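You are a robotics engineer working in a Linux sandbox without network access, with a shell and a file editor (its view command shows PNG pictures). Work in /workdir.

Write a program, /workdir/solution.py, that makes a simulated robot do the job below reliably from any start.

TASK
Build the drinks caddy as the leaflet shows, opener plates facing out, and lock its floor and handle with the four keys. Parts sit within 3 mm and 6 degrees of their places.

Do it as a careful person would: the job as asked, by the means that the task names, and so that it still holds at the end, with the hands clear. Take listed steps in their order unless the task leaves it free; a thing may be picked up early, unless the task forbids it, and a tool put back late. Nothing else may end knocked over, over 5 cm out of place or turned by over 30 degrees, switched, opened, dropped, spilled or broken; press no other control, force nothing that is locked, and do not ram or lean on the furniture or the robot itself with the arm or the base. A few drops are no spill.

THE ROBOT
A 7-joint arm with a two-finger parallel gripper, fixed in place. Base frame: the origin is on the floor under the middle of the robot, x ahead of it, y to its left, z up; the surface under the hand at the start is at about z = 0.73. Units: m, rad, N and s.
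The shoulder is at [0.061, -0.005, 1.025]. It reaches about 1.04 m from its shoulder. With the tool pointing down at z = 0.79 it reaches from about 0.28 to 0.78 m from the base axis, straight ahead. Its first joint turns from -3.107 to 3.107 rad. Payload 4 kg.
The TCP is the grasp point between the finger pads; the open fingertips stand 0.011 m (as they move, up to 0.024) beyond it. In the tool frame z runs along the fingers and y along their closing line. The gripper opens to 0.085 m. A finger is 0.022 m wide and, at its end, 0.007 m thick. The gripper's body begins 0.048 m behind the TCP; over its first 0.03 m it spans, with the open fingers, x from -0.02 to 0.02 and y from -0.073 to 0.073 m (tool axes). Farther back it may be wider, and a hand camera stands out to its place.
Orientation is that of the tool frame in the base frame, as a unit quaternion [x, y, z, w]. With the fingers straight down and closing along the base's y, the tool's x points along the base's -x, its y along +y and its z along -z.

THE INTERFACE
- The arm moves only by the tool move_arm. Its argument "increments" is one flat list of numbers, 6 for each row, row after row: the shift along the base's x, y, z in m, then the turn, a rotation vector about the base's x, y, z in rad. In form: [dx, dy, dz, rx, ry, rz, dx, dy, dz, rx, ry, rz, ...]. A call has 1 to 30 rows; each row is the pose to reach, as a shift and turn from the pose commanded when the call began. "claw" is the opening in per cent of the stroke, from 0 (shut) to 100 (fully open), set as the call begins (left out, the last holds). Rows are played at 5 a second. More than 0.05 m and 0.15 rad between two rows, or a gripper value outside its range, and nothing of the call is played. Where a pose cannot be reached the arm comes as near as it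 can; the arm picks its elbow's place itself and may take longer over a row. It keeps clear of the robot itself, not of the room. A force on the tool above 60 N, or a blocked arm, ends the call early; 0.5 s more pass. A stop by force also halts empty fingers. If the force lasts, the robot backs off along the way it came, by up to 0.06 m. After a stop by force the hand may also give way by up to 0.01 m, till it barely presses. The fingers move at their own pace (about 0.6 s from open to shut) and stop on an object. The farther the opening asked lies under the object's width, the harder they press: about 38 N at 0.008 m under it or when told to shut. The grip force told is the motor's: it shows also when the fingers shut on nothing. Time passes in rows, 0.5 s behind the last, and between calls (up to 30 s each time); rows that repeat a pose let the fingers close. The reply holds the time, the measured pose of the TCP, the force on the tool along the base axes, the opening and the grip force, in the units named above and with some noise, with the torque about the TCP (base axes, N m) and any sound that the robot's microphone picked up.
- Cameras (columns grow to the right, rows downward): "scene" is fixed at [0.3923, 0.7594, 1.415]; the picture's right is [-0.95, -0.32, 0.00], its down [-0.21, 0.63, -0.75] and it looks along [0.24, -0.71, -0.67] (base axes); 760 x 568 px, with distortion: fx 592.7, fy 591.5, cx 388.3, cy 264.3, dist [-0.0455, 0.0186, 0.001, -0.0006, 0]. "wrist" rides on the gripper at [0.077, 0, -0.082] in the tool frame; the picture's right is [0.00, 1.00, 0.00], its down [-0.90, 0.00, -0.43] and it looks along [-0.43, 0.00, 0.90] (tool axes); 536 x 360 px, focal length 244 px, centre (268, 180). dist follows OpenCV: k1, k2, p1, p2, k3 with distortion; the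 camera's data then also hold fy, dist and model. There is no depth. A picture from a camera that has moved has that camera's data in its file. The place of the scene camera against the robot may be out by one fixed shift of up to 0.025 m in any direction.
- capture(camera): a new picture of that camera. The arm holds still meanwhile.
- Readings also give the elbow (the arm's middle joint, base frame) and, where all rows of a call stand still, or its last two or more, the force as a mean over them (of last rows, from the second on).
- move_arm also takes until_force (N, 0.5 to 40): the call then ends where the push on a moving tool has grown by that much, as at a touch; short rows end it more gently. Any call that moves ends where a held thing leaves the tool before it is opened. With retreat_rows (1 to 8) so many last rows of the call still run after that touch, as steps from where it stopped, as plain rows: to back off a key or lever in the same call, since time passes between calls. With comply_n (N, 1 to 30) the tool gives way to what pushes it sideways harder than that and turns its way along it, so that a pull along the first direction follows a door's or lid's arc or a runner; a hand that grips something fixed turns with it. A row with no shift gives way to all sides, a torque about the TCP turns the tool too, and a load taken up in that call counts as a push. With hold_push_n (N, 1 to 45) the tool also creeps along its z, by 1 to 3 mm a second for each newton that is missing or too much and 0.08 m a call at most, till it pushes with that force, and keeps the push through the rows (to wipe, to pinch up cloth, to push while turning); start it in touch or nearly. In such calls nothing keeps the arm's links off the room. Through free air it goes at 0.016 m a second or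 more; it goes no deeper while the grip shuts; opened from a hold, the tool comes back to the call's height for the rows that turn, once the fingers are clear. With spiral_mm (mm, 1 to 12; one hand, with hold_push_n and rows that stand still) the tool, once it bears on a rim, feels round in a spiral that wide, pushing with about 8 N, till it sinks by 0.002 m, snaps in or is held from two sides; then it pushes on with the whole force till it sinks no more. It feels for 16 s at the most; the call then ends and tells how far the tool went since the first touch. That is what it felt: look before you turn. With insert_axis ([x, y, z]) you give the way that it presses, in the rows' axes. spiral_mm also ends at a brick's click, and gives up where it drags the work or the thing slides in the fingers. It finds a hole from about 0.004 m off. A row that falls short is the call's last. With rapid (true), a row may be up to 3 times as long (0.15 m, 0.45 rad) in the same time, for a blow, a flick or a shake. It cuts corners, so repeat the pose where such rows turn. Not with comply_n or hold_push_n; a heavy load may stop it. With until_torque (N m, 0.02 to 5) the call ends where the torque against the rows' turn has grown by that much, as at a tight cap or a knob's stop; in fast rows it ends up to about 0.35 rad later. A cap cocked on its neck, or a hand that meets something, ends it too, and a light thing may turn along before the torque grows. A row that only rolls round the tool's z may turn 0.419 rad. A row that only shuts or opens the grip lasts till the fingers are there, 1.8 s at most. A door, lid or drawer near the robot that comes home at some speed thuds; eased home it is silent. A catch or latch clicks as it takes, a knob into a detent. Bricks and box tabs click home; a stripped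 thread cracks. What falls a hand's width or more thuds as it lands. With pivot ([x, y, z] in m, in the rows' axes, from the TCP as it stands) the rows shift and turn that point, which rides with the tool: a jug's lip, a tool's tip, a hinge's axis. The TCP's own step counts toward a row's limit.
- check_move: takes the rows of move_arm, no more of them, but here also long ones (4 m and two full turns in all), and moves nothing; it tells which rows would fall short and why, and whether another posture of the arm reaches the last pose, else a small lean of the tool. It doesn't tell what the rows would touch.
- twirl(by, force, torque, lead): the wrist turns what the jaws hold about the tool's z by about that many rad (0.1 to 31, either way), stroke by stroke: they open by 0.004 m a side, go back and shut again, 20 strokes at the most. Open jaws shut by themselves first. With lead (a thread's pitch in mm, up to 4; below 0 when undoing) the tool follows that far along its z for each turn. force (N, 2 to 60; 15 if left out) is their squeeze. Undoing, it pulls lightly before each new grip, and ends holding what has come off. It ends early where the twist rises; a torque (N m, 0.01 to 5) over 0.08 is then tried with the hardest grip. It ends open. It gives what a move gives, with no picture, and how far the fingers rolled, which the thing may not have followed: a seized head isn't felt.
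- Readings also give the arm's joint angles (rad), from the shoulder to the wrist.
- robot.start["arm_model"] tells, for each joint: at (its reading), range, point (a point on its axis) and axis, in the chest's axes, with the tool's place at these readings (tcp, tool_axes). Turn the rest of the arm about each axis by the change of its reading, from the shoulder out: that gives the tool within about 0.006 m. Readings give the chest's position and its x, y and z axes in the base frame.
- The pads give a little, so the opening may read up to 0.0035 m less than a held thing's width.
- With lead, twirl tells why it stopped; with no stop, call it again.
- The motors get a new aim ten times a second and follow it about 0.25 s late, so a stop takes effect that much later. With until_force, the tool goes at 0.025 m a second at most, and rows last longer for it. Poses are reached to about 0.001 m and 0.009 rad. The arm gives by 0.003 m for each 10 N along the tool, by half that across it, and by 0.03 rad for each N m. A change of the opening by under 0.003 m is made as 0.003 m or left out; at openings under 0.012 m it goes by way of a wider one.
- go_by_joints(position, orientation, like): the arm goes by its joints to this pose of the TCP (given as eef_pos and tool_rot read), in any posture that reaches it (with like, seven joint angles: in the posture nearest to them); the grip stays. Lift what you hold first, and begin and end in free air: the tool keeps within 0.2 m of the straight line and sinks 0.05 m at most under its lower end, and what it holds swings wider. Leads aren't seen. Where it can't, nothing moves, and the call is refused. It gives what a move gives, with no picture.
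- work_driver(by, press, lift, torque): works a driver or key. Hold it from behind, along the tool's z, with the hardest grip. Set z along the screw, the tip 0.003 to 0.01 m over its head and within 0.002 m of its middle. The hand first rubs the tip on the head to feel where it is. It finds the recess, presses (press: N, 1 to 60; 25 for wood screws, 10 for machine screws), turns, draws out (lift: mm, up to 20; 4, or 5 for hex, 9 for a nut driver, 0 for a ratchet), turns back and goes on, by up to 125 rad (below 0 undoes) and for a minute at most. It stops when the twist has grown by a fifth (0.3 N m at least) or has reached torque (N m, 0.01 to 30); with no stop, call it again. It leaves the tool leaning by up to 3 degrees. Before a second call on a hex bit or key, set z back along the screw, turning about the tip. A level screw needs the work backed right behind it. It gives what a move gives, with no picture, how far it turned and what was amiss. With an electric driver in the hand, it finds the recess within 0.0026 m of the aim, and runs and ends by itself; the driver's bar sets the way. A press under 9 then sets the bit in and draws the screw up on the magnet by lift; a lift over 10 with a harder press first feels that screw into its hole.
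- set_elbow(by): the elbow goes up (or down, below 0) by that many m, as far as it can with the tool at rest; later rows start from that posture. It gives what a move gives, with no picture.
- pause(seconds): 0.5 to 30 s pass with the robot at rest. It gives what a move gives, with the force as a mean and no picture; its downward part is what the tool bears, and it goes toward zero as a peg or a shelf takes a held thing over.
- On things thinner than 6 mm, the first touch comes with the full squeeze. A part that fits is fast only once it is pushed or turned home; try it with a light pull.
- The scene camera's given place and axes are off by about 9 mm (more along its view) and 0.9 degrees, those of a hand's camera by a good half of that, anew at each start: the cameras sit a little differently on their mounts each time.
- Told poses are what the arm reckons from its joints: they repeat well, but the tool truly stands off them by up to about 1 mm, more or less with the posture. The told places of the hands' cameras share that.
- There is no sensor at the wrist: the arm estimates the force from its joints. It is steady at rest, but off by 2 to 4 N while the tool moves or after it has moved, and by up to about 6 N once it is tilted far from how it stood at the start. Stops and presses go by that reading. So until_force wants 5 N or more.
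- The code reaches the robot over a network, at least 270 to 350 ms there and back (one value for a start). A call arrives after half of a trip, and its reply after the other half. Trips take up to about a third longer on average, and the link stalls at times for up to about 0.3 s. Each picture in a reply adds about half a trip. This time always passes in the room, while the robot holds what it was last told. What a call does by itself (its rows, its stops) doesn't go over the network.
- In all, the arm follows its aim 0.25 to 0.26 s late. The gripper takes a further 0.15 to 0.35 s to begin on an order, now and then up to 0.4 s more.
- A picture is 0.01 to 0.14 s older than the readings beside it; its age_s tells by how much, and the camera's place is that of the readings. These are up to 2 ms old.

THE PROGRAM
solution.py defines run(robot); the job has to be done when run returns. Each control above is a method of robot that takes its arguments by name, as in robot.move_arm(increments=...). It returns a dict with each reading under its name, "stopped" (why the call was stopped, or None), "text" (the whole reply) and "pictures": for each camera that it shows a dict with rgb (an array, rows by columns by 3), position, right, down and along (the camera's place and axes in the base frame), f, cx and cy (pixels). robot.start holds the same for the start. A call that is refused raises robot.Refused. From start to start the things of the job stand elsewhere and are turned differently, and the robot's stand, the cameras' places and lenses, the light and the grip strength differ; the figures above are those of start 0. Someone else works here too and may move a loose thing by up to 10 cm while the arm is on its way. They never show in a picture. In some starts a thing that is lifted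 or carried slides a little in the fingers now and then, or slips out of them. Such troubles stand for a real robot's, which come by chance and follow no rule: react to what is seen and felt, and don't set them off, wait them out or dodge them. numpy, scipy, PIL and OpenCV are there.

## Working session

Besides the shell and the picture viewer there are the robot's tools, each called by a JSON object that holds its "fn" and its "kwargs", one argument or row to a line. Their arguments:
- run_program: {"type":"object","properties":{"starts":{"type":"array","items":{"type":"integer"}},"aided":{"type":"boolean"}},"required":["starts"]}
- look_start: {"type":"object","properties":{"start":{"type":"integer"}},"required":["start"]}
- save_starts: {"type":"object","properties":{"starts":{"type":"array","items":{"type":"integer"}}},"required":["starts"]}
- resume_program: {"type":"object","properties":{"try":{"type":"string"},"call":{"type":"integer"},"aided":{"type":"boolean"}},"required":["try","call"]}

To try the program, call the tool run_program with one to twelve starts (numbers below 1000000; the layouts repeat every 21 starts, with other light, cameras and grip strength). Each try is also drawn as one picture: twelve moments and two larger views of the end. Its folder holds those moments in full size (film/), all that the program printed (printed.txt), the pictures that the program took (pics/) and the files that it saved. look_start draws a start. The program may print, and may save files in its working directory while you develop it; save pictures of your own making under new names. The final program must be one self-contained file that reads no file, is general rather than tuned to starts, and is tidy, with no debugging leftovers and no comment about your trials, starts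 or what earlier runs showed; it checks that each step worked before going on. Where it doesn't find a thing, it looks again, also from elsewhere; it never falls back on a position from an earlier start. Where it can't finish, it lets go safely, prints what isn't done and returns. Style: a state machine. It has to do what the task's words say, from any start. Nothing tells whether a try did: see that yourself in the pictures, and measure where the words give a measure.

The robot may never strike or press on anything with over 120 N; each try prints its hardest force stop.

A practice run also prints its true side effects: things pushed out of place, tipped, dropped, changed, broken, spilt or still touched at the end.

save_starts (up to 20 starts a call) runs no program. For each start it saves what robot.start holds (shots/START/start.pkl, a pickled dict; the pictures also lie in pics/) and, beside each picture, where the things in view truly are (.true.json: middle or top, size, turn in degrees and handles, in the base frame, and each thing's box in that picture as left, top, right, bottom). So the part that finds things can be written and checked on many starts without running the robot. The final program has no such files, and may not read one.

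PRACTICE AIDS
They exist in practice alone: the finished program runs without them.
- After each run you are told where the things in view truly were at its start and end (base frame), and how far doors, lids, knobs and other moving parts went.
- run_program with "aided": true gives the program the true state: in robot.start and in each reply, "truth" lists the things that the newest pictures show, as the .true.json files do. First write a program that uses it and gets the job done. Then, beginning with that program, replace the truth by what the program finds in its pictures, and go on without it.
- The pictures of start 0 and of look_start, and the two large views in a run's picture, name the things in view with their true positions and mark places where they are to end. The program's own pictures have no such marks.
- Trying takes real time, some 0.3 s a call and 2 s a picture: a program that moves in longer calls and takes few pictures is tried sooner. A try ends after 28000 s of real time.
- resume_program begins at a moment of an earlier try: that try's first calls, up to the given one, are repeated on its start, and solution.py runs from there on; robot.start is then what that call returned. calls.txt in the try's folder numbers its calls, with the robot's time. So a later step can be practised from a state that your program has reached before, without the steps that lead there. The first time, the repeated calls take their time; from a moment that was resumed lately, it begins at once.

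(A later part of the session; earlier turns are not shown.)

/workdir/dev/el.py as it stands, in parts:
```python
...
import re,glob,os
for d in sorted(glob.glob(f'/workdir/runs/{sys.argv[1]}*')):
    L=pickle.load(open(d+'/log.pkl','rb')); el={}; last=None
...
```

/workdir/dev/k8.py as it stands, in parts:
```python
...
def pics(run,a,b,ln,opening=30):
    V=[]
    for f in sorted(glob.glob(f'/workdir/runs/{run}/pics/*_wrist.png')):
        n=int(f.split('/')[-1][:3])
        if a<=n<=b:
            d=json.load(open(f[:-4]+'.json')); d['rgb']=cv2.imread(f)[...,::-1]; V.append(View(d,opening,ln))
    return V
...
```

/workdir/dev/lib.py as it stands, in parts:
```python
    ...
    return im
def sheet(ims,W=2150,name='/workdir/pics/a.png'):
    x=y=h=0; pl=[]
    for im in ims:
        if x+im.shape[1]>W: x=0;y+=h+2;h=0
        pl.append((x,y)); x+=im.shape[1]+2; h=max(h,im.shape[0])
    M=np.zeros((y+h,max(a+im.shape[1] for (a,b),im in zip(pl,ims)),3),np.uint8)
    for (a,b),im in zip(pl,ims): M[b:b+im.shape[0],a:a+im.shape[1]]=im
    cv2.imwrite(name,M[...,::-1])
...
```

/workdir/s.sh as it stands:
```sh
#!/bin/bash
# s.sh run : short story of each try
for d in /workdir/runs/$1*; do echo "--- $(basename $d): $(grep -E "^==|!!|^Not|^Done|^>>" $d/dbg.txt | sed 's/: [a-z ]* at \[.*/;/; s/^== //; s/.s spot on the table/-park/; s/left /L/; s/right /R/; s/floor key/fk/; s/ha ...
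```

{"fn": "run_program", "kwargs": {
  "starts": [322,323,324,325,326,327,328,329,331,334,336,338],
  "aided": false
}}

```text
start 322: the program ran to its end; ended at 928 s after 444 calls; force stops 0; side effects: none; picture: runs/035_start322/film.png
truly, at the start (base frame, m): caddy floor middle [0.574, 0.125, 0.742], turned -93.0 degrees; caddy end middle [0.557, 0.363, 0.844], turned 74.0 degrees; caddy side middle [0.572, 0.417, 0.774], turned -106.0 degrees; cross divider middle [0.586, 0.467, 0.762], turned -106.0 degrees; caddy end middle [0.605, -0.123, 0.844], turned -70.0 degrees; caddy side middle [0.625, -0.176, 0.774], turned -70.0 degrees; short divider middle [0.643, -0.224, 0.762], turned -70.0 degrees; caddy handle middle [0.72, 0.152, 0.739], turned -91.0 degrees; tusk key middle [0.395, -0.023, 0.751], turned 131.0 degrees; tusk key middle [0.388, 0.302, 0.751], turned 83.0 degrees; tusk key middle [0.581, 0.273, 0.751], turned 98.0 degrees; tusk key middle [0.466, -0.052, 0.751], turned -169.0 degrees; board rack middle [0.623, -0.172, 0.743], turned -70.0 degrees; key block middle [0.418, 0.12, 0.742], turned -90.0 degrees; polishing cloth middle [0.53, -0.48, 0.751], its own corners [[0.443, -0.446, 0.739], [0.489, -0.489, 0.732], [0.492, -0.533, 0.755], [0.653, -0.393, 0.731]], 28% lying open; oil bottle middle [0.708, -0.43, 0.767], turned -90.0 degrees
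truly, at the end (base frame, m): caddy floor middle [0.576, 0.125, 0.742], turned -94.0 degrees; caddy end middle [0.582, 0.203, 0.836], turned 86.0 degrees; caddy side middle [0.505, 0.131, 0.79], turned -4.0 degrees; cross divider middle [0.577, 0.126, 0.802], turned -94.0 degrees; caddy end middle [0.571, 0.047, 0.836], turned -94.0 degrees; caddy side middle [0.648, 0.121, 0.79], turned -4.0 degrees; short divider middle [0.577, 0.126, 0.802], turned -4.0 degrees; caddy handle middle [0.576, 0.125, 0.911], turned -94.0 degrees; tusk key middle [0.583, 0.217, 0.919], turned 86.0 degrees; tusk key middle [0.583, 0.217, 0.753], turned 86.0 degrees; end rack middle [0.571, 0.413, 0.743], turned -106.0 degrees; key block middle [0.418, 0.12, 0.742], turned -90.0 degrees; caddy leaflet middle [0.853, 0.187, 0.863], turned -89.0 degrees
Done: the caddy is built and locked.

start 323: the program ran to its end; ended at 846 s after 423 calls; force stops 0; side effects: none; picture: runs/035_start323/film.png
truly, at the start (base frame, m): caddy floor middle [0.613, 0.174, 0.742], turned -92.0 degrees; caddy end middle [0.614, 0.347, 0.844], turned 79.0 degrees; caddy side middle [0.625, 0.402, 0.774], turned -101.0 degrees; cross divider middle [0.635, 0.453, 0.762], turned -101.0 degrees; caddy end middle [0.521, -0.083, 0.844], turned -96.0 degrees; caddy side middle [0.516, -0.139, 0.774], turned -96.0 degrees; short divider middle [0.51, -0.19, 0.762], turned -96.0 degrees; caddy handle middle [0.739, 0.166, 0.739], turned -90.0 degrees; tusk key middle [0.521, 0.448, 0.751], turned -109.0 degrees; tusk key middle [0.515, 0.025, 0.751], turned 35.0 degrees; tusk key middle [0.578, 0.0, 0.751], turned 107.0 degrees; tusk key middle [0.689, -0.002, 0.751], turned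 -102.0 degrees; board rack middle [0.516, -0.135, 0.743], turned -96.0 degrees; key block middle [0.468, 0.17, 0.742], turned -90.0 degrees; polishing cloth middle [0.58, -0.43, 0.751], its own corners [[0.493, -0.396, 0.739], [0.539, -0.439, 0.732], [0.542, -0.483, 0.755], [0.703, -0.343, 0.731]], 28% lying open; oil bottle middle [0.758, -0.38, 0.767], turned -90.0 degrees
truly, at the end (base frame, m): caddy floor middle [0.615, 0.172, 0.742], turned -90.0 degrees; caddy end middle [0.615, 0.25, 0.836], turned 90.0 degrees; caddy side middle [0.688, 0.174, 0.79], turned 0.0 degrees; cross divider middle [0.616, 0.174, 0.802], turned 90.0 degrees; caddy end middle [0.616, 0.094, 0.836], turned -90.0 degrees; caddy side middle [0.544, 0.173, 0.79], turned 0.0 degrees; short divider middle [0.616, 0.173, 0.802], turned 0.0 degrees; caddy handle middle [0.616, 0.172, 0.911], turned -90.0 degrees; tusk key middle [0.615, 0.265, 0.919], turned -90.0 degrees; tusk key middle [0.615, 0.265, 0.753], turned 90.0 degrees; tusk key middle [0.616, 0.079, 0.919], turned -90.0 degrees; end rack middle [0.624, 0.398, 0.743], turned -102.0 degrees; key block middle [0.468, 0.17, 0.742], turned -90.0 degrees; caddy leaflet middle [0.876, 0.203, 0.863], turned -89.0 degrees
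Done: the caddy is built and locked.

start 324: the program ran to its end; ended at 764 s after 374 calls; force stops 0; side effects: none; picture: runs/035_start324/film.png
truly, at the start (base frame, m): caddy floor middle [0.546, 0.097, 0.742], turned -89.0 degrees; caddy end middle [0.628, 0.344, 0.844], turned 101.0 degrees; caddy side middle [0.617, 0.399, 0.774], turned -79.0 degrees; cross divider middle [0.607, 0.45, 0.762], turned -79.0 degrees; caddy end middle [0.518, -0.081, 0.844], turned -75.0 degrees; caddy side middle [0.532, -0.135, 0.774], turned -75.0 degrees; short divider middle [0.546, -0.185, 0.762], turned -75.0 degrees; caddy handle middle [0.692, 0.131, 0.739], turned -81.0 degrees; tusk key middle [0.56, 0.24, 0.751], turned -46.0 degrees; tusk key middle [0.659, -0.048, 0.751], turned 23.0 degrees; tusk key middle [0.458, 0.4, 0.751], turned 61.0 degrees; tusk key middle [0.388, -0.021, 0.751], turned -103.0 degrees; key block middle [0.418, 0.12, 0.742], turned -90.0 degrees; end rack middle [0.618, 0.395, 0.743], turned -79.0 degrees
truly, at the end (base frame, m): caddy floor middle [0.549, 0.11, 0.742], turned -88.0 degrees; caddy end middle [0.546, 0.188, 0.836], turned 92.0 degrees; caddy side middle [0.477, 0.109, 0.79], turned 2.0 degrees; cross divider middle [0.549, 0.112, 0.802], turned 92.0 degrees; caddy end middle [0.552, 0.033, 0.836], turned -88.0 degrees; caddy side middle [0.621, 0.114, 0.79], turned 2.0 degrees; short divider middle [0.549, 0.112, 0.802], turned 3.0 degrees; caddy handle middle [0.548, 0.11, 0.911], turned -88.0 degrees; tusk key middle [0.545, 0.203, 0.753], turned 92.0 degrees; tusk key middle [0.552, 0.018, 0.919], turned -88.0 degrees; tusk key middle [0.545, 0.203, 0.919], turned 92.0 degrees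; tusk key middle [0.552, 0.017, 0.753], turned -88.0 degrees; end rack middle [0.618, 0.395, 0.743], turned -79.0 degrees; key block middle [0.418, 0.12, 0.742], turned -90.0 degrees
Done: the caddy is built and locked.

start 325: the program ran to its end; ended at 864 s after 416 calls; force stops 0; side effects: none; picture: runs/035_start325/film.png
truly, at the start (base frame, m): caddy floor middle [0.662, 0.138, 0.742], turned -84.0 degrees; caddy end middle [0.639, 0.317, 0.844], turned 109.0 degrees; caddy side middle [0.621, 0.37, 0.774], turned -71.0 degrees; cross divider middle [0.603, 0.419, 0.762], turned -71.0 degrees; caddy end middle [0.737, -0.095, 0.844], turned -114.0 degrees; caddy side middle [0.713, -0.146, 0.774], turned -114.0 degrees; short divider middle [0.692, -0.194, 0.762], turned -114.0 degrees; caddy handle middle [0.809, 0.219, 0.739], turned 96.0 degrees; tusk key middle [0.825, -0.001, 0.751], turned -144.0 degrees; tusk key middle [0.59, -0.017, 0.751], turned 24.0 degrees; tusk key middle [0.57, -0.111, 0.751], turned -32.0 degrees; tusk key middle [0.489, -0.007, 0.751], turned -89.0 degrees; key block middle [0.518, 0.12, 0.742], turned -90.0 degrees; end rack middle [0.622, 0.366, 0.743], turned -71.0 degrees; board rack middle [0.715, -0.143, 0.743], turned -114.0 degrees
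truly, at the end (base frame, m): caddy floor middle [0.663, 0.133, 0.742], turned -85.0 degrees; caddy end middle [0.657, 0.211, 0.836], turned 94.0 degrees; caddy side middle [0.735, 0.139, 0.79], turned -176.0 degrees; cross divider middle [0.664, 0.134, 0.802], turned -86.0 degrees; caddy end middle [0.669, 0.055, 0.836], turned -86.0 degrees; caddy side middle [0.591, 0.128, 0.79], turned 4.0 degrees; short divider middle [0.663, 0.134, 0.802], turned 4.0 degrees; caddy handle middle [0.663, 0.133, 0.911], turned 95.0 degrees; tusk key middle [0.656, 0.225, 0.753], turned -86.0 degrees; tusk key middle [0.655, 0.225, 0.919], turned 94.0 degrees; end rack middle [0.622, 0.366, 0.743], turned -71.0 degrees; key block middle [0.518, 0.12, 0.742], turned -90.0 degrees
Done: the caddy is built and locked.

start 326: the program ran to its end; ended at 886 s after 439 calls; force stops 0; side effects: none; picture: runs/035_start326/film.png
truly, at the start (base frame, m): caddy floor middle [0.627, 0.208, 0.742], turned -88.0 degrees; caddy end middle [0.491, 0.447, 0.844], turned 57.0 degrees; caddy side middle [0.521, 0.494, 0.774], turned -123.0 degrees; cross divider middle [0.549, 0.538, 0.762], turned -123.0 degrees; caddy end middle [0.567, -0.022, 0.844], turned -123.0 degrees; caddy side middle [0.537, -0.069, 0.774], turned -123.0 degrees; short divider middle [0.509, -0.113, 0.762], turned -123.0 degrees; caddy handle middle [0.76, 0.22, 0.739], turned -86.0 degrees; tusk key middle [0.51, 0.319, 0.751], turned -21.0 degrees; tusk key middle [0.429, 0.076, 0.751], turned -164.0 degrees; tusk key middle [0.74, 0.044, 0.751], turned -115.0 degrees; tusk key middle [0.705, 0.36, 0.751], turned -139.0 degrees; end rack middle [0.519, 0.491, 0.743], turned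 -123.0 degrees; key block middle [0.468, 0.22, 0.742], turned -90.0 degrees
truly, at the end (base frame, m): caddy floor middle [0.632, 0.206, 0.742], turned -79.0 degrees; caddy end middle [0.618, 0.282, 0.836], turned 101.0 degrees; caddy side middle [0.703, 0.22, 0.79], turned 11.0 degrees; cross divider middle [0.633, 0.207, 0.802], turned -79.0 degrees; caddy end middle [0.647, 0.13, 0.836], turned -79.0 degrees; caddy side middle [0.562, 0.193, 0.79], turned 11.0 degrees; short divider middle [0.633, 0.206, 0.802], turned 11.0 degrees; caddy handle middle [0.633, 0.204, 0.911], turned -79.0 degrees; tusk key middle [0.616, 0.297, 0.753], turned 101.0 degrees; tusk key middle [0.615, 0.295, 0.919], turned -79.0 degrees; end rack middle [0.519, 0.49, 0.743], turned -123.0 degrees; key block middle [0.468, 0.22, 0.742], turned -90.0 degrees; caddy leaflet middle [0.921, 0.299, 0.863], turned -83.0 degrees
Done: the caddy is built and locked.

start 327: the program ran to its end; ended at 869 s after 435 calls; force stops 0; side effects: none; picture: runs/035_start327/film.png
truly, at the start (base frame, m): caddy floor middle [0.613, 0.12, 0.742], turned -90.0 degrees; caddy end middle [0.62, 0.322, 0.844], turned 95.0 degrees; caddy side middle [0.615, 0.378, 0.774], turned -85.0 degrees; cross divider middle [0.61, 0.43, 0.762], turned -85.0 degrees; caddy end middle [0.573, -0.065, 0.844], turned -126.0 degrees; caddy side middle [0.541, -0.111, 0.774], turned -126.0 degrees; short divider middle [0.51, -0.153, 0.762], turned -126.0 degrees; caddy handle middle [0.747, 0.114, 0.739], turned -91.0 degrees; tusk key middle [0.442, 0.253, 0.751], turned -37.0 degrees; tusk key middle [0.602, 0.262, 0.751], turned 138.0 degrees; tusk key middle [0.506, 0.03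, 0.751], turned 12.0 degrees; tusk key middle [0.507, 0.293, 0.751], turned 166.0 degrees; board rack middle [0.543, -0.107, 0.743], turned -126.0 degrees; polishing cloth middle [0.58, -0.48, 0.751], its own corners [[0.493, -0.446, 0.739], [0.539, -0.489, 0.732], [0.542, -0.533, 0.755], [0.703, -0.393, 0.731]], 28% lying open; oil bottle middle [0.758, -0.43, 0.767], turned -90.0 degrees; key block middle [0.468, 0.12, 0.742], turned -90.0 degrees
truly, at the end (base frame, m): caddy floor middle [0.613, 0.135, 0.742], turned -88.0 degrees; caddy end middle [0.61, 0.213, 0.836], turned 92.0 degrees; caddy side middle [0.685, 0.14, 0.79], turned 2.0 degrees; cross divider middle [0.613, 0.137, 0.802], turned -88.0 degrees; caddy end middle [0.616, 0.058, 0.836], turned -88.0 degrees; caddy side middle [0.541, 0.134, 0.79], turned 2.0 degrees; short divider middle [0.613, 0.137, 0.802], turned 2.0 degrees; caddy handle middle [0.613, 0.135, 0.911], turned -87.0 degrees; tusk key middle [0.609, 0.228, 0.919], turned -88.0 degrees; tusk key middle [0.61, 0.228, 0.753], turned -88.0 degrees; tusk key middle [0.617, 0.044, 0.919], turned -88.0 degrees; end rack middle [0.615, 0.374, 0.743], turned -85.0 degrees; key block middle [0.468, 0.12, 0.742], turned -90.0 degrees
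Done: the caddy is built and locked.

start 328: the program ran to its end; ended at 784 s after 389 calls; force stops 0; side effects: none; picture: runs/035_start328/film.png
truly, at the start (base frame, m): caddy floor middle [0.574, 0.062, 0.742], turned -95.0 degrees; caddy end middle [0.587, 0.237, 0.844], turned 97.0 degrees; caddy side middle [0.579, 0.293, 0.774], turned -83.0 degrees; cross divider middle [0.573, 0.344, 0.762], turned -83.0 degrees; caddy end middle [0.661, -0.186, 0.844], turned -103.0 degrees; caddy side middle [0.648, -0.24, 0.774], turned -103.0 degrees; short divider middle [0.637, -0.291, 0.762], turned -103.0 degrees; caddy handle middle [0.703, 0.032, 0.739], turned -87.0 degrees; tusk key middle [0.455, -0.136, 0.751], turned 150.0 degrees; tusk key middle [0.547, -0.114, 0.751], turned 33.0 degrees; tusk key middle [0.386, 0.195, 0.751], turned -123.0 degrees; tusk key middle [0.425, 0.262, 0.751], turned 34.0 degrees; key block middle [0.418, 0.07, 0.742], turned -90.0 degrees; end rack middle [0.58, 0.289, 0.743], turned -83.0 degrees
truly, at the end (base frame, m): caddy floor middle [0.575, 0.058, 0.742], turned -96.0 degrees; caddy end middle [0.583, 0.135, 0.836], turned 84.0 degrees; caddy side middle [0.647, 0.051, 0.79], turned -6.0 degrees; cross divider middle [0.576, 0.059, 0.802], turned -96.0 degrees; caddy end middle [0.567, -0.02, 0.836], turned -96.0 degrees; caddy side middle [0.504, 0.067, 0.79], turned -6.0 degrees; short divider middle [0.576, 0.059, 0.802], turned -6.0 degrees; caddy handle middle [0.575, 0.058, 0.911], turned 84.0 degrees; tusk key middle [0.565, -0.035, 0.919], turned 84.0 degrees; tusk key middle [0.585, 0.15, 0.919], turned -96.0 degrees; tusk key middle [0.585, 0.15, 0.753], turned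 84.0 degrees; end rack middle [0.58, 0.289, 0.743], turned -83.0 degrees; key block middle [0.418, 0.07, 0.742], turned -90.0 degrees; caddy leaflet middle [0.879, 0.066, 0.863], turned -85.0 degrees
Done: the caddy is built and locked.

start 329: the program ran to its end; ended at 806 s after 385 calls; force stops 0; side effects: none; picture: runs/035_start329/film.png
truly, at the start (base frame, m): caddy floor middle [0.545, 0.233, 0.742], turned 85.0 degrees; caddy end middle [0.571, 0.424, 0.844], turned 105.0 degrees; caddy side middle [0.556, 0.478, 0.774], turned -75.0 degrees; cross divider middle [0.542, 0.528, 0.762], turned -75.0 degrees; caddy end middle [0.549, -0.092, 0.844], turned -94.0 degrees; caddy side middle [0.546, -0.148, 0.774], turned -94.0 degrees; short divider middle [0.542, -0.2, 0.762], turned -94.0 degrees; caddy handle middle [0.675, 0.085, 0.739], turned -93.0 degrees; tusk key middle [0.423, 0.503, 0.751], turned -101.0 degrees; tusk key middle [0.361, 0.16, 0.751], turned 21.0 degrees; tusk key middle [0.42, -0.126, 0.751], turned -112.0 degrees; tusk key middle [0.405, 0.455, 0.751], turned -73.0 degrees; key block middle [0.418, 0.17, 0.742], turned -90.0 degrees; board rack middle [0.546, -0.144, 0.743], turned -94.0 degrees; caddy leaflet middle [0.863, 0.211, 0.863], turned -84.0 degrees; end rack middle [0.557, 0.474, 0.743], turned -75.0 degrees
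truly, at the end (base frame, m): caddy floor middle [0.55, 0.227, 0.742], turned 84.0 degrees; caddy end middle [0.558, 0.304, 0.836], turned 84.0 degrees; caddy side middle [0.622, 0.221, 0.79], turned -6.0 degrees; cross divider middle [0.55, 0.228, 0.802], turned 84.0 degrees; caddy end middle [0.542, 0.15, 0.836], turned -96.0 degrees; caddy side middle [0.478, 0.236, 0.79], turned -6.0 degrees; short divider middle [0.551, 0.228, 0.802], turned -6.0 degrees; caddy handle middle [0.55, 0.227, 0.911], turned -96.0 degrees; tusk key middle [0.56, 0.319, 0.919], turned -96.0 degrees; tusk key middle [0.541, 0.136, 0.919], turned -95.0 degrees; tusk key middle [0.56, 0.319, 0.753], turned 84.0 degrees; end rack middle [0.557, 0.474, 0.743], turned -75.0 degrees; key block middle [0.418, 0.17, 0.742], turned -90.0 degrees; caddy leaflet middle [0.863, 0.211, 0.863], turned -84.0 degrees
Done: the caddy is built and locked.

start 331: the program ran to its end; ended at 814 s after 388 calls; force stops 0; side effects: none; picture: runs/035_start331/film.png
truly, at the start (base frame, m): caddy floor middle [0.52, 0.049, 0.742], turned -91.0 degrees; caddy end middle [0.592, 0.328, 0.844], turned 85.0 degrees; caddy side middle [0.596, 0.384, 0.774], turned -95.0 degrees; cross divider middle [0.601, 0.436, 0.762], turned -95.0 degrees; caddy end middle [0.576, -0.167, 0.844], turned -111.0 degrees; caddy side middle [0.556, -0.22, 0.774], turned -111.0 degrees; short divider middle [0.537, -0.268, 0.762], turned -111.0 degrees; caddy handle middle [0.637, 0.151, 0.739], turned 87.0 degrees; tusk key middle [0.413, 0.238, 0.751], turned 57.0 degrees; tusk key middle [0.452, -0.14, 0.751], turned -149.0 degrees; tusk key middle [0.397, -0.222, 0.751], turned 28.0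 degrees; tusk key middle [0.413, -0.096, 0.751], turned -128.0 degrees; board rack middle [0.557, -0.216, 0.743], turned -111.0 degrees; oil bottle middle [0.658, -0.48, 0.767], turned -90.0 degrees; polishing cloth middle [0.48, -0.53, 0.751], its own corners [[0.392, -0.496, 0.739], [0.439, -0.539, 0.732], [0.442, -0.583, 0.755], [0.603, -0.443, 0.731]], 28% lying open; caddy leaflet middle [0.793, -0.023, 0.863], turned -96.0 degrees
truly, at the end (base frame, m): caddy floor middle [0.527, 0.059, 0.742], turned -90.0 degrees; caddy end middle [0.527, 0.138, 0.836], turned 89.0 degrees; caddy side middle [0.455, 0.061, 0.79], turned -1.0 degrees; cross divider middle [0.527, 0.06, 0.802], turned -91.0 degrees; caddy end middle [0.526, -0.019, 0.836], turned -91.0 degrees; caddy side middle [0.599, 0.06, 0.79], turned -1.0 degrees; short divider middle [0.527, 0.06, 0.802], turned -1.0 degrees; caddy handle middle [0.527, 0.06, 0.911], turned -90.0 degrees; tusk key middle [0.528, 0.152, 0.753], turned 89.0 degrees; tusk key middle [0.526, -0.033, 0.919], turned -91.0 degrees; tusk key middle [0.528, 0.152, 0.919], turned 90.0 degrees; end rack middle [0.596, 0.38, 0.743], turned -95.0 degrees; key block middle [0.368, 0.07, 0.742], turned -90.0 degrees; caddy leaflet middle [0.793, -0.023, 0.863], turned -96.0 degrees
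Done: the caddy is built and locked.

start 334: the program ran to its end; ended at 826 s after 401 calls; force stops 0; side effects: none; picture: runs/035_start334/film.png
truly, at the start (base frame, m): caddy floor middle [0.522, 0.128, 0.742], turned -91.0 degrees; caddy end middle [0.45, 0.31, 0.844], turned 77.0 degrees; caddy side middle [0.463, 0.364, 0.774], turned -103.0 degrees; cross divider middle [0.475, 0.415, 0.762], turned -103.0 degrees; caddy end middle [0.601, -0.133, 0.844], turned -85.0 degrees; caddy side middle [0.606, -0.189, 0.774], turned -85.0 degrees; short divider middle [0.611, -0.24, 0.762], turned -85.0 degrees; caddy handle middle [0.648, 0.037, 0.739], turned 92.0 degrees; tusk key middle [0.572, 0.276, 0.751], turned 129.0 degrees; tusk key middle [0.476, -0.152, 0.751], turned 13.0 degrees; tusk key middle [0.56, -0.067, 0.751], turned -13.0 degrees; tusk key middle [0.482, -0.056, 0.751], turned 53.0 degrees; board rack middle [0.606, -0.185, 0.743], turned -85.0 degrees; key block middle [0.368, 0.12, 0.742], turned -90.0 degrees; caddy leaflet middle [0.802, 0.208, 0.863], turned -84.0 degrees
truly, at the end (base frame, m): caddy floor middle [0.526, 0.123, 0.742], turned -92.0 degrees; caddy end middle [0.529, 0.202, 0.836], turned 88.0 degrees; caddy side middle [0.598, 0.122, 0.79], turned -2.0 degrees; cross divider middle [0.527, 0.125, 0.802], turned -92.0 degrees; caddy end middle [0.523, 0.046, 0.836], turned -92.0 degrees; caddy side middle [0.454, 0.128, 0.79], turned -2.0 degrees; short divider middle [0.526, 0.125, 0.802], turned -2.0 degrees; caddy handle middle [0.526, 0.124, 0.911], turned 88.0 degrees; tusk key middle [0.529, 0.216, 0.753], turned -92.0 degrees; tusk key middle [0.529, 0.216, 0.919],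 turned 88.0 degrees; tusk key middle [0.523, 0.031, 0.919], turned -92.0 degrees; end rack middle [0.462, 0.36, 0.743], turned -103.0 degrees; key block middle [0.368, 0.12, 0.742], turned -90.0 degrees; caddy leaflet middle [0.802, 0.208, 0.863], turned -84.0 degrees
Done: the caddy is built and locked.

start 336: the program ran to its end; ended at 834 s after 407 calls; force stops 0; side effects: none; picture: runs/035_start336/film.png
truly, at the start (base frame, m): caddy floor middle [0.659, 0.153, 0.742], turned -105.0 degrees; caddy end middle [0.59, 0.358, 0.844], turned 53.0 degrees; caddy side middle [0.624, 0.402, 0.774], turned -127.0 degrees; cross divider middle [0.655, 0.444, 0.762], turned -127.0 degrees; caddy end middle [0.674, -0.134, 0.844], turned -115.0 degrees; caddy side middle [0.65, -0.184, 0.774], turned -115.0 degrees; short divider middle [0.628, -0.231, 0.762], turned -115.0 degrees; caddy handle middle [0.804, 0.082, 0.739], turned 84.0 degrees; tusk key middle [0.539, -0.085, 0.751], turned 93.0 degrees; tusk key middle [0.518, -0.002, 0.751], turned 122.0 degrees; tusk key middle [0.727, -0.038, 0.751], turned -85.0 degrees; tusk key middle [0.614, -0.018, 0.751], turned 36.0 degrees; board rack middle [0.652, -0.181, 0.743], turned -115.0 degrees
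truly, at the end (base frame, m): caddy floor middle [0.645, 0.136, 0.742], turned -92.0 degrees; caddy end middle [0.648, 0.214, 0.836], turned 88.0 degrees; caddy side middle [0.718, 0.134, 0.79], turned -2.0 degrees; cross divider middle [0.646, 0.137, 0.802], turned -92.0 degrees; caddy end middle [0.642, 0.059, 0.836], turned -92.0 degrees; caddy side middle [0.574, 0.14, 0.79], turned -2.0 degrees; short divider middle [0.646, 0.137, 0.802], turned -2.0 degrees; caddy handle middle [0.645, 0.136, 0.911], turned 88.0 degrees; tusk key middle [0.641, 0.044, 0.919], turned 88.0 degrees; tusk key middle [0.649, 0.228, 0.753], turned -92.0 degrees; tusk key middle [0.649, 0.228, 0.919], turned 88.0 degrees; end rack middle [0.62, 0.398, 0.743], turned -127.0 degrees; key block middle [0.518, 0.12, 0.742], turned -90.0 degrees; caddy leaflet middle [0.966, 0.191, 0.863], turned -92.0 degrees
Done: the caddy is built and locked.

start 338: the program ran to its end; ended at 990 s after 481 calls; force stops 0; side effects: none; picture: runs/035_start338/film.png
truly, at the start (base frame, m): caddy floor middle [0.609, 0.081, 0.742], turned -81.0 degrees; caddy end middle [0.615, 0.319, 0.844], turned 65.0 degrees; caddy side middle [0.638, 0.37, 0.774], turned -115.0 degrees; cross divider middle [0.66, 0.417, 0.762], turned -115.0 degrees; caddy end middle [0.714, -0.186, 0.844], turned -104.0 degrees; caddy side middle [0.7, -0.24, 0.774], turned -104.0 degrees; short divider middle [0.687, -0.29, 0.762], turned -104.0 degrees; caddy handle middle [0.747, 0.075, 0.739], turned -89.0 degrees; tusk key middle [0.624, -0.114, 0.751], turned 67.0 degrees; tusk key middle [0.666, 0.242, 0.751], turned -67.0 degrees; tusk key middle [0.503, -0.144, 0.751], turned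 119.0 degrees; tusk key middle [0.528, 0.239, 0.751], turned -164.0 degrees; key block middle [0.468, 0.07, 0.742], turned -90.0 degrees; board rack middle [0.701, -0.236, 0.743], turned -104.0 degrees
truly, at the end (base frame, m): caddy floor middle [0.613, 0.078, 0.742], turned -82.0 degrees; caddy end middle [0.601, 0.155, 0.836], turned 98.0 degrees; caddy side middle [0.684, 0.09, 0.79], turned 8.0 degrees; cross divider middle [0.613, 0.079, 0.802], turned -82.0 degrees; caddy end middle [0.624, 0.001, 0.836], turned -82.0 degrees; caddy side middle [0.541, 0.069, 0.79], turned -172.0 degrees; short divider middle [0.613, 0.08, 0.802], turned -171.0 degrees; caddy handle middle [0.613, 0.079, 0.911], turned 98.0 degrees; tusk key middle [0.6, 0.17, 0.919], turned 98.0 degrees; tusk key middle [0.599, 0.17, 0.753], turned -82.0 degrees; end rack middle [0.637, 0.366, 0.743], turned -115.0 degrees; key block middle [0.468, 0.07, 0.742], turned -90.0 degrees; caddy leaflet middle [0.885, 0.115, 0.863], turned -91.0 degrees
Done: the caddy is built and locked.
```

```bash
cd /workdir && ./s.sh 035 1300; grep -l FAKED runs/035*/dbg.txt
```

```text
--- 035_start322: key-park; Lend; handle-park; Rend; Lfk; Rfk; far side; near side; cross; short;  2 !! retry short does not go in h1; !! lift : arm did not get to its pose (stopped in row 3: held thing Lthe tool; commanded pose is now measured one) h1; handle; Lhk; Rhk; Done: caddy is built and locked. 
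--- 035_start323: handle-park;  3 key-park; Lend; Rend; Lfk; Rfk; far side; near side; cross; short; h1; handle; Lhk; Rhk; Done: caddy is built and locked. 
--- 035_start324: key-park; floor's site; Lend; Rend; Lfk; Rfk; far side; near side; cross; short; h1; handle; Lhk; Rhk; Done: caddy is built and locked. 
--- 035_start325: handle-park; !! approach : handle is not where it was key-park; handle-park; Lend; Rend; Lfk; Rfk; far side; near side; cross; short; h1; handle; Lhk; Rhk; Done: caddy is built and locked. 
--- 035_start326: handle-park;  3 key-park; floor's site; Lend; Rend; Lfk; Rfk; far side; near side; cross; short; h1; handle; Lhk; Rhk; !! retry Rhk does not go in Done: caddy is built and locked. 
--- 035_start327: handle-park;  2 key-park; floor's site; Lend; Rend; Lfk; Rfk; far side; near side; cross; short; h1; handle; hm; Lhk; Rhk; Done: caddy is built and locked. 
--- 035_start328: handle-park; key-park; Lend; Rend; Lfk; Rfk; far side; near side; cross; short; h1; handle; Lhk; Rhk; Done: caddy is built and locked. 
--- 035_start329: Lend; Rend; Lfk; Rfk; far side; near side; !! retry near side does not go in !! retry side keeps sliding in fingers cross; short; h1; handle; Lhk; Rhk; Done: caddy is built and locked. 
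--- 035_start331: handle-park; key-park; Lend; Rend; Lfk; Rfk; far side; near side; cross; short; h1; handle; !! retry handle does not go in Lhk; Rhk; Done: caddy is built and locked. 
--- 035_start334: handle-park; key-park; Lend; key-park; Rend; Lfk; Rfk; far side; near side; cross; short; h1; handle; Lhk; Rhk; Done: caddy is built and locked. 
--- 035_start336: handle-park;  2 key-park; floor's site; Lend; Rend; Lfk; Rfk; far side; near side; cross; short; h1; handle; Lhk; Rhk; Done: caddy is built and locked. 
--- 035_start338: handle-park;  2 key-park; Lend; Rend; Lfk; Rfk; far side; near side; !! carry : arm did not get to its pose (stopped in row 1: held thing Lthe tool; commanded pose is now measured one) near side; !! FAKED wedge !! check : near side is not in its grooves near side; cross; short; h1; handle; Lhk; Rhk; Done: caddy is built and locked. 
runs/035_start338/dbg.txt
```

View /workdir/runs/035_start338/film.png

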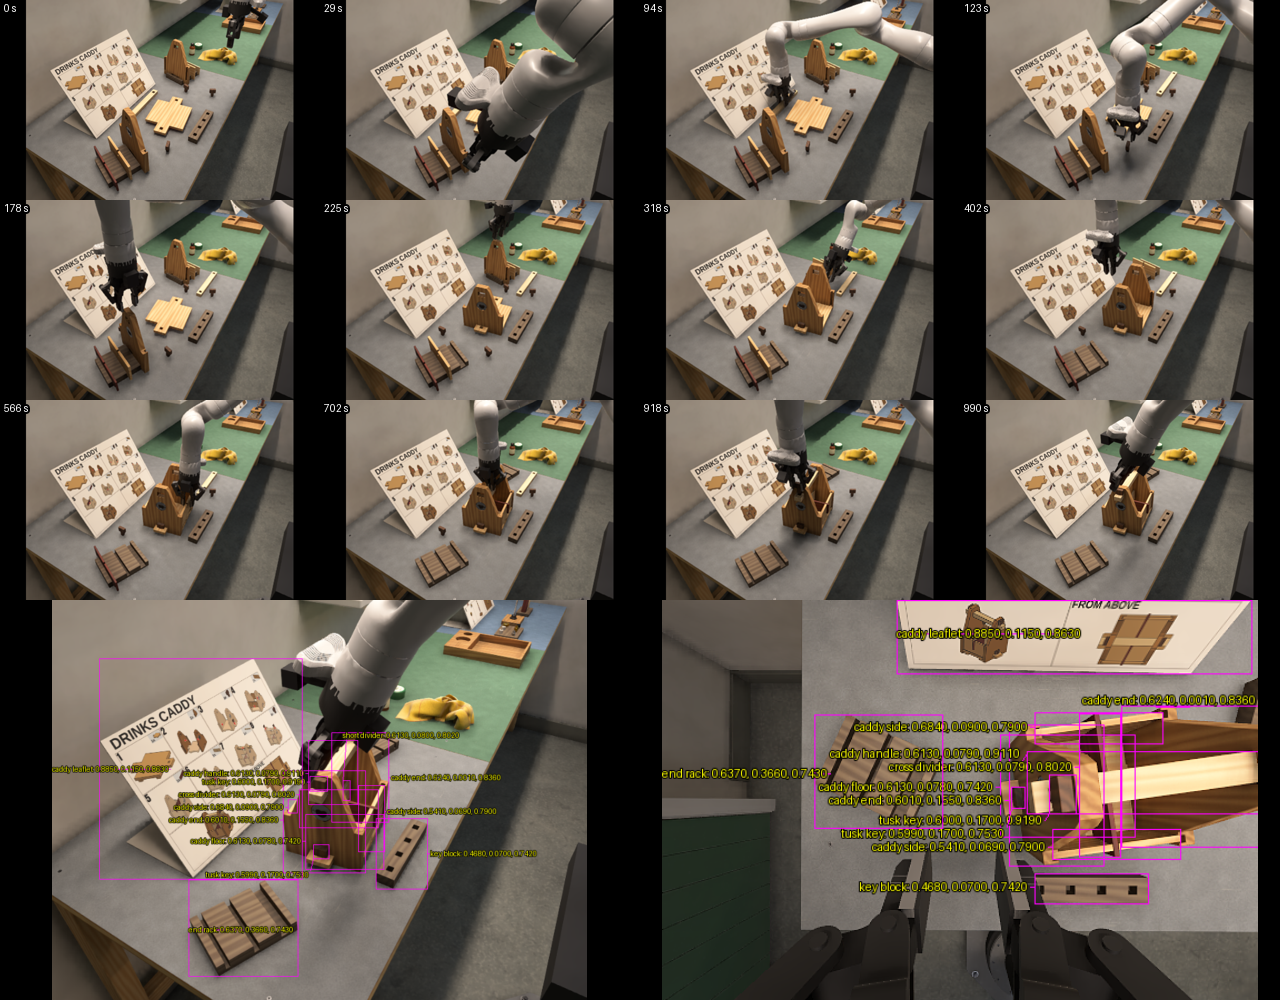

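```bash
cd /workdir && ls runs/035_start338 runs/035_start338/film; ls runs/035_start338/pics | tail -8; cat runs/035_start338/printed.txt | tail -5; cat dev/show.py
```

```text
runs/035_start338:
calls.txt
dbg.txt
film
film.png
log.pkl
pics
printed.txt
solution.py

runs/035_start338/film:
00_0s.png
01_29s.png
02_94s.png
03_123s.png
04_178s.png
05_225s.png
06_318s.png
07_402s.png
08_566s.png
09_702s.png
10_918s.png
11_990s.png
521_wrist.json
521_wrist.png
525_wrist.json
525_wrist.png
528_wrist.json
528_wrist.png
531_wrist.json
531_wrist.png
Done: the caddy is built and locked.

from lib import *
def entries(run):
    L=pickle.load(open(f"/workdir/runs/{run}"+'/log.pkl','rb')) if '/' not in run else pickle.load(open(run,'rb'))
    for x in L: x['picture']['rgb']=cv2.imdecode(x['picture']['rgb'],1)
    return L
def view_of(x):
    ln=Lens(); ln.mount=x['mount']; ln.zoom=x.get('zoom',1); return View(x['picture'],x['opening'],ln)
def things_of(x,key='after'): return [Thing(k,p) for k,p,b in x.get(key) or x['things']]
if __name__=='__main__':
    run=sys.argv[1]; L=entries(run+'/' if 0 else run); ims=[]; sc=2 if len(sys.argv)<=6 else 1
    for a in sys.argv[2:]:
        x=L[int(a.rstrip('rb'))]; v=view_of(x)
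        ims.append(draw(v,[] if a[-1]=='r' else things_of(x,'things' if a[-1]=='b' else 'after'),sc=sc))
    sheet(ims)
```

```bash
cd /workdir && cat > dev/ends.py <<'EOF'
"""ends.py RUN : the two last wrist pictures of each try, as one sheet"""
import sys,glob,cv2,numpy as np
ims=[]
for d in sorted(glob.glob(f'/workdir/runs/{sys.argv[1]}*')):
    ps=sorted(glob.glob(d+'/pics/*_wrist.png'),key=lambda p:int(p.split('/')[-1].split('_')[0]))[-2:]
    row=[cv2.imread(p) for p in ps]
    row=[cv2.resize(r[20:290,60:476],None,fx=0.8,fy=0.8,interpolation=cv2.INTER_AREA) for r in row]
    im=np.hstack(row); cv2.putText(im,d.split('start')[-1],(4,18),0,0.6,(0,255,255),2); ims.append(im)
if len(ims)%2: ims.append(ims[0]*0)
cv2.imwrite('/workdir/pics/a.png',np.vstack([np.hstack(ims[i:i+2]) for i in range(0,len(ims),2)]))
EOF
python dev/ends.py 035; grep -h "seated \[" runs/035*/dbg.txt | sed 's/np.float64//g' | cut -c1-220
```

```text
    seated [((0.97), 82), ((0.93), 289), ((0.93), 303), ((0.8), 21), ((0.88), 18), ((0.98), 142), ((0.97), 141), ((0.97), 164), (0.0, 0), ((0.99), 246), ((0.95), 23), ((0.95), 23)]
    seated [((0.95), 79), ((0.89), 302), ((0.94), 278), ((0.76), 16), ((0.78), 22), ((0.98), 135), ((0.97), 129), ((0.96), 156), (0.0, 0), ((0.99), 242), ((0.95), 23), ((0.93), 34)]
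    seated [((0.96), 79), ((0.91), 298), ((0.93), 284), ((0.77), 12), ((0.88), 21), ((0.97), 152), ((0.98), 157), ((0.96), 172), (0.0, 0), ((0.99), 244), ((0.95), 23), ((0.95), 23)]
    seated [((0.94), 73), ((0.9), 303), ((0.91), 285), ((0.65), 16), ((0.82), 16), ((0.98), 141), ((0.97), 132), ((0.98), 160), (0.0, 0), ((0.99), 247), ((0.95), 23), ((0.91), 23)]
    seated [((0.93), 81), ((0.93), 315), ((0.91), 298), ((0.84), 21), ((0.86), 21), ((0.99), 160), ((0.98), 127), ((0.97), 164), (0.0, 0), ((0.99), 248), ((0.95), 21), ((0.97), 36)]
    seated [((0.93), 74), ((0.95), 293), ((0.95), 302), ((0.73), 21), ((0.83), 21), ((0.98), 159), ((0.99), 156), ((0.98), 167), (0.0, 0), ((0.99), 242), ((0.9), 21), ((0.9), 44)]
    seated [((0.98), 80), ((0.9), 283), ((0.92), 299), ((0.78), 22), ((0.78), 22), ((0.97), 141), ((0.97), 141), ((0.96), 165), (0.0, 0), ((0.99), 240), ((0.95), 23), ((0.89), 46)]
    seated [((0.94), 58), ((0.92), 282), ((0.94), 309), ((0.78), 21), ((0.82), 16), ((0.98), 138), ((0.98), 92), ((0.98), 160), (0.0, 0), ((0.99), 240), ((0.95), 22), ((0.95), 22)]
    seated [((0.93), 64), ((0.92), 288), ((0.96), 301), ((0.76), 16), ((0.86), 21), ((0.98), 158), ((0.98), 160), ((0.96), 167), (0.0, 0), ((0.99), 239), ((0.95), 22), ((0.96), 24)]
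    seated [((0.95), 76), ((0.9), 289), ((0.92), 312), ((0.78), 21), ((0.78), 21), ((0.97), 141), ((0.98), 155), ((0.96), 167), (0.0, 0), ((0.99), 240), ((0.91), 23), ((0.86), 23)]
    seated [((0.91), 76), ((0.95), 294), ((0.92), 302), ((0.73), 21), ((0.94), 16), ((0.99), 156), ((0.97), 146), ((0.98), 161), (0.0, 0), ((0.99), 244), ((0.95), 20), ((0.95), 23)]
    seated [((0.96), 73), ((0.92), 328), ((0.95), 285), ((0.88), 16), ((0.88), 16), ((0.98), 137), ((0.98), 136), ((0.99), 160), (0.0, 0), ((0.99), 243), ((0.95), 23), ((0.91), 23)]
```

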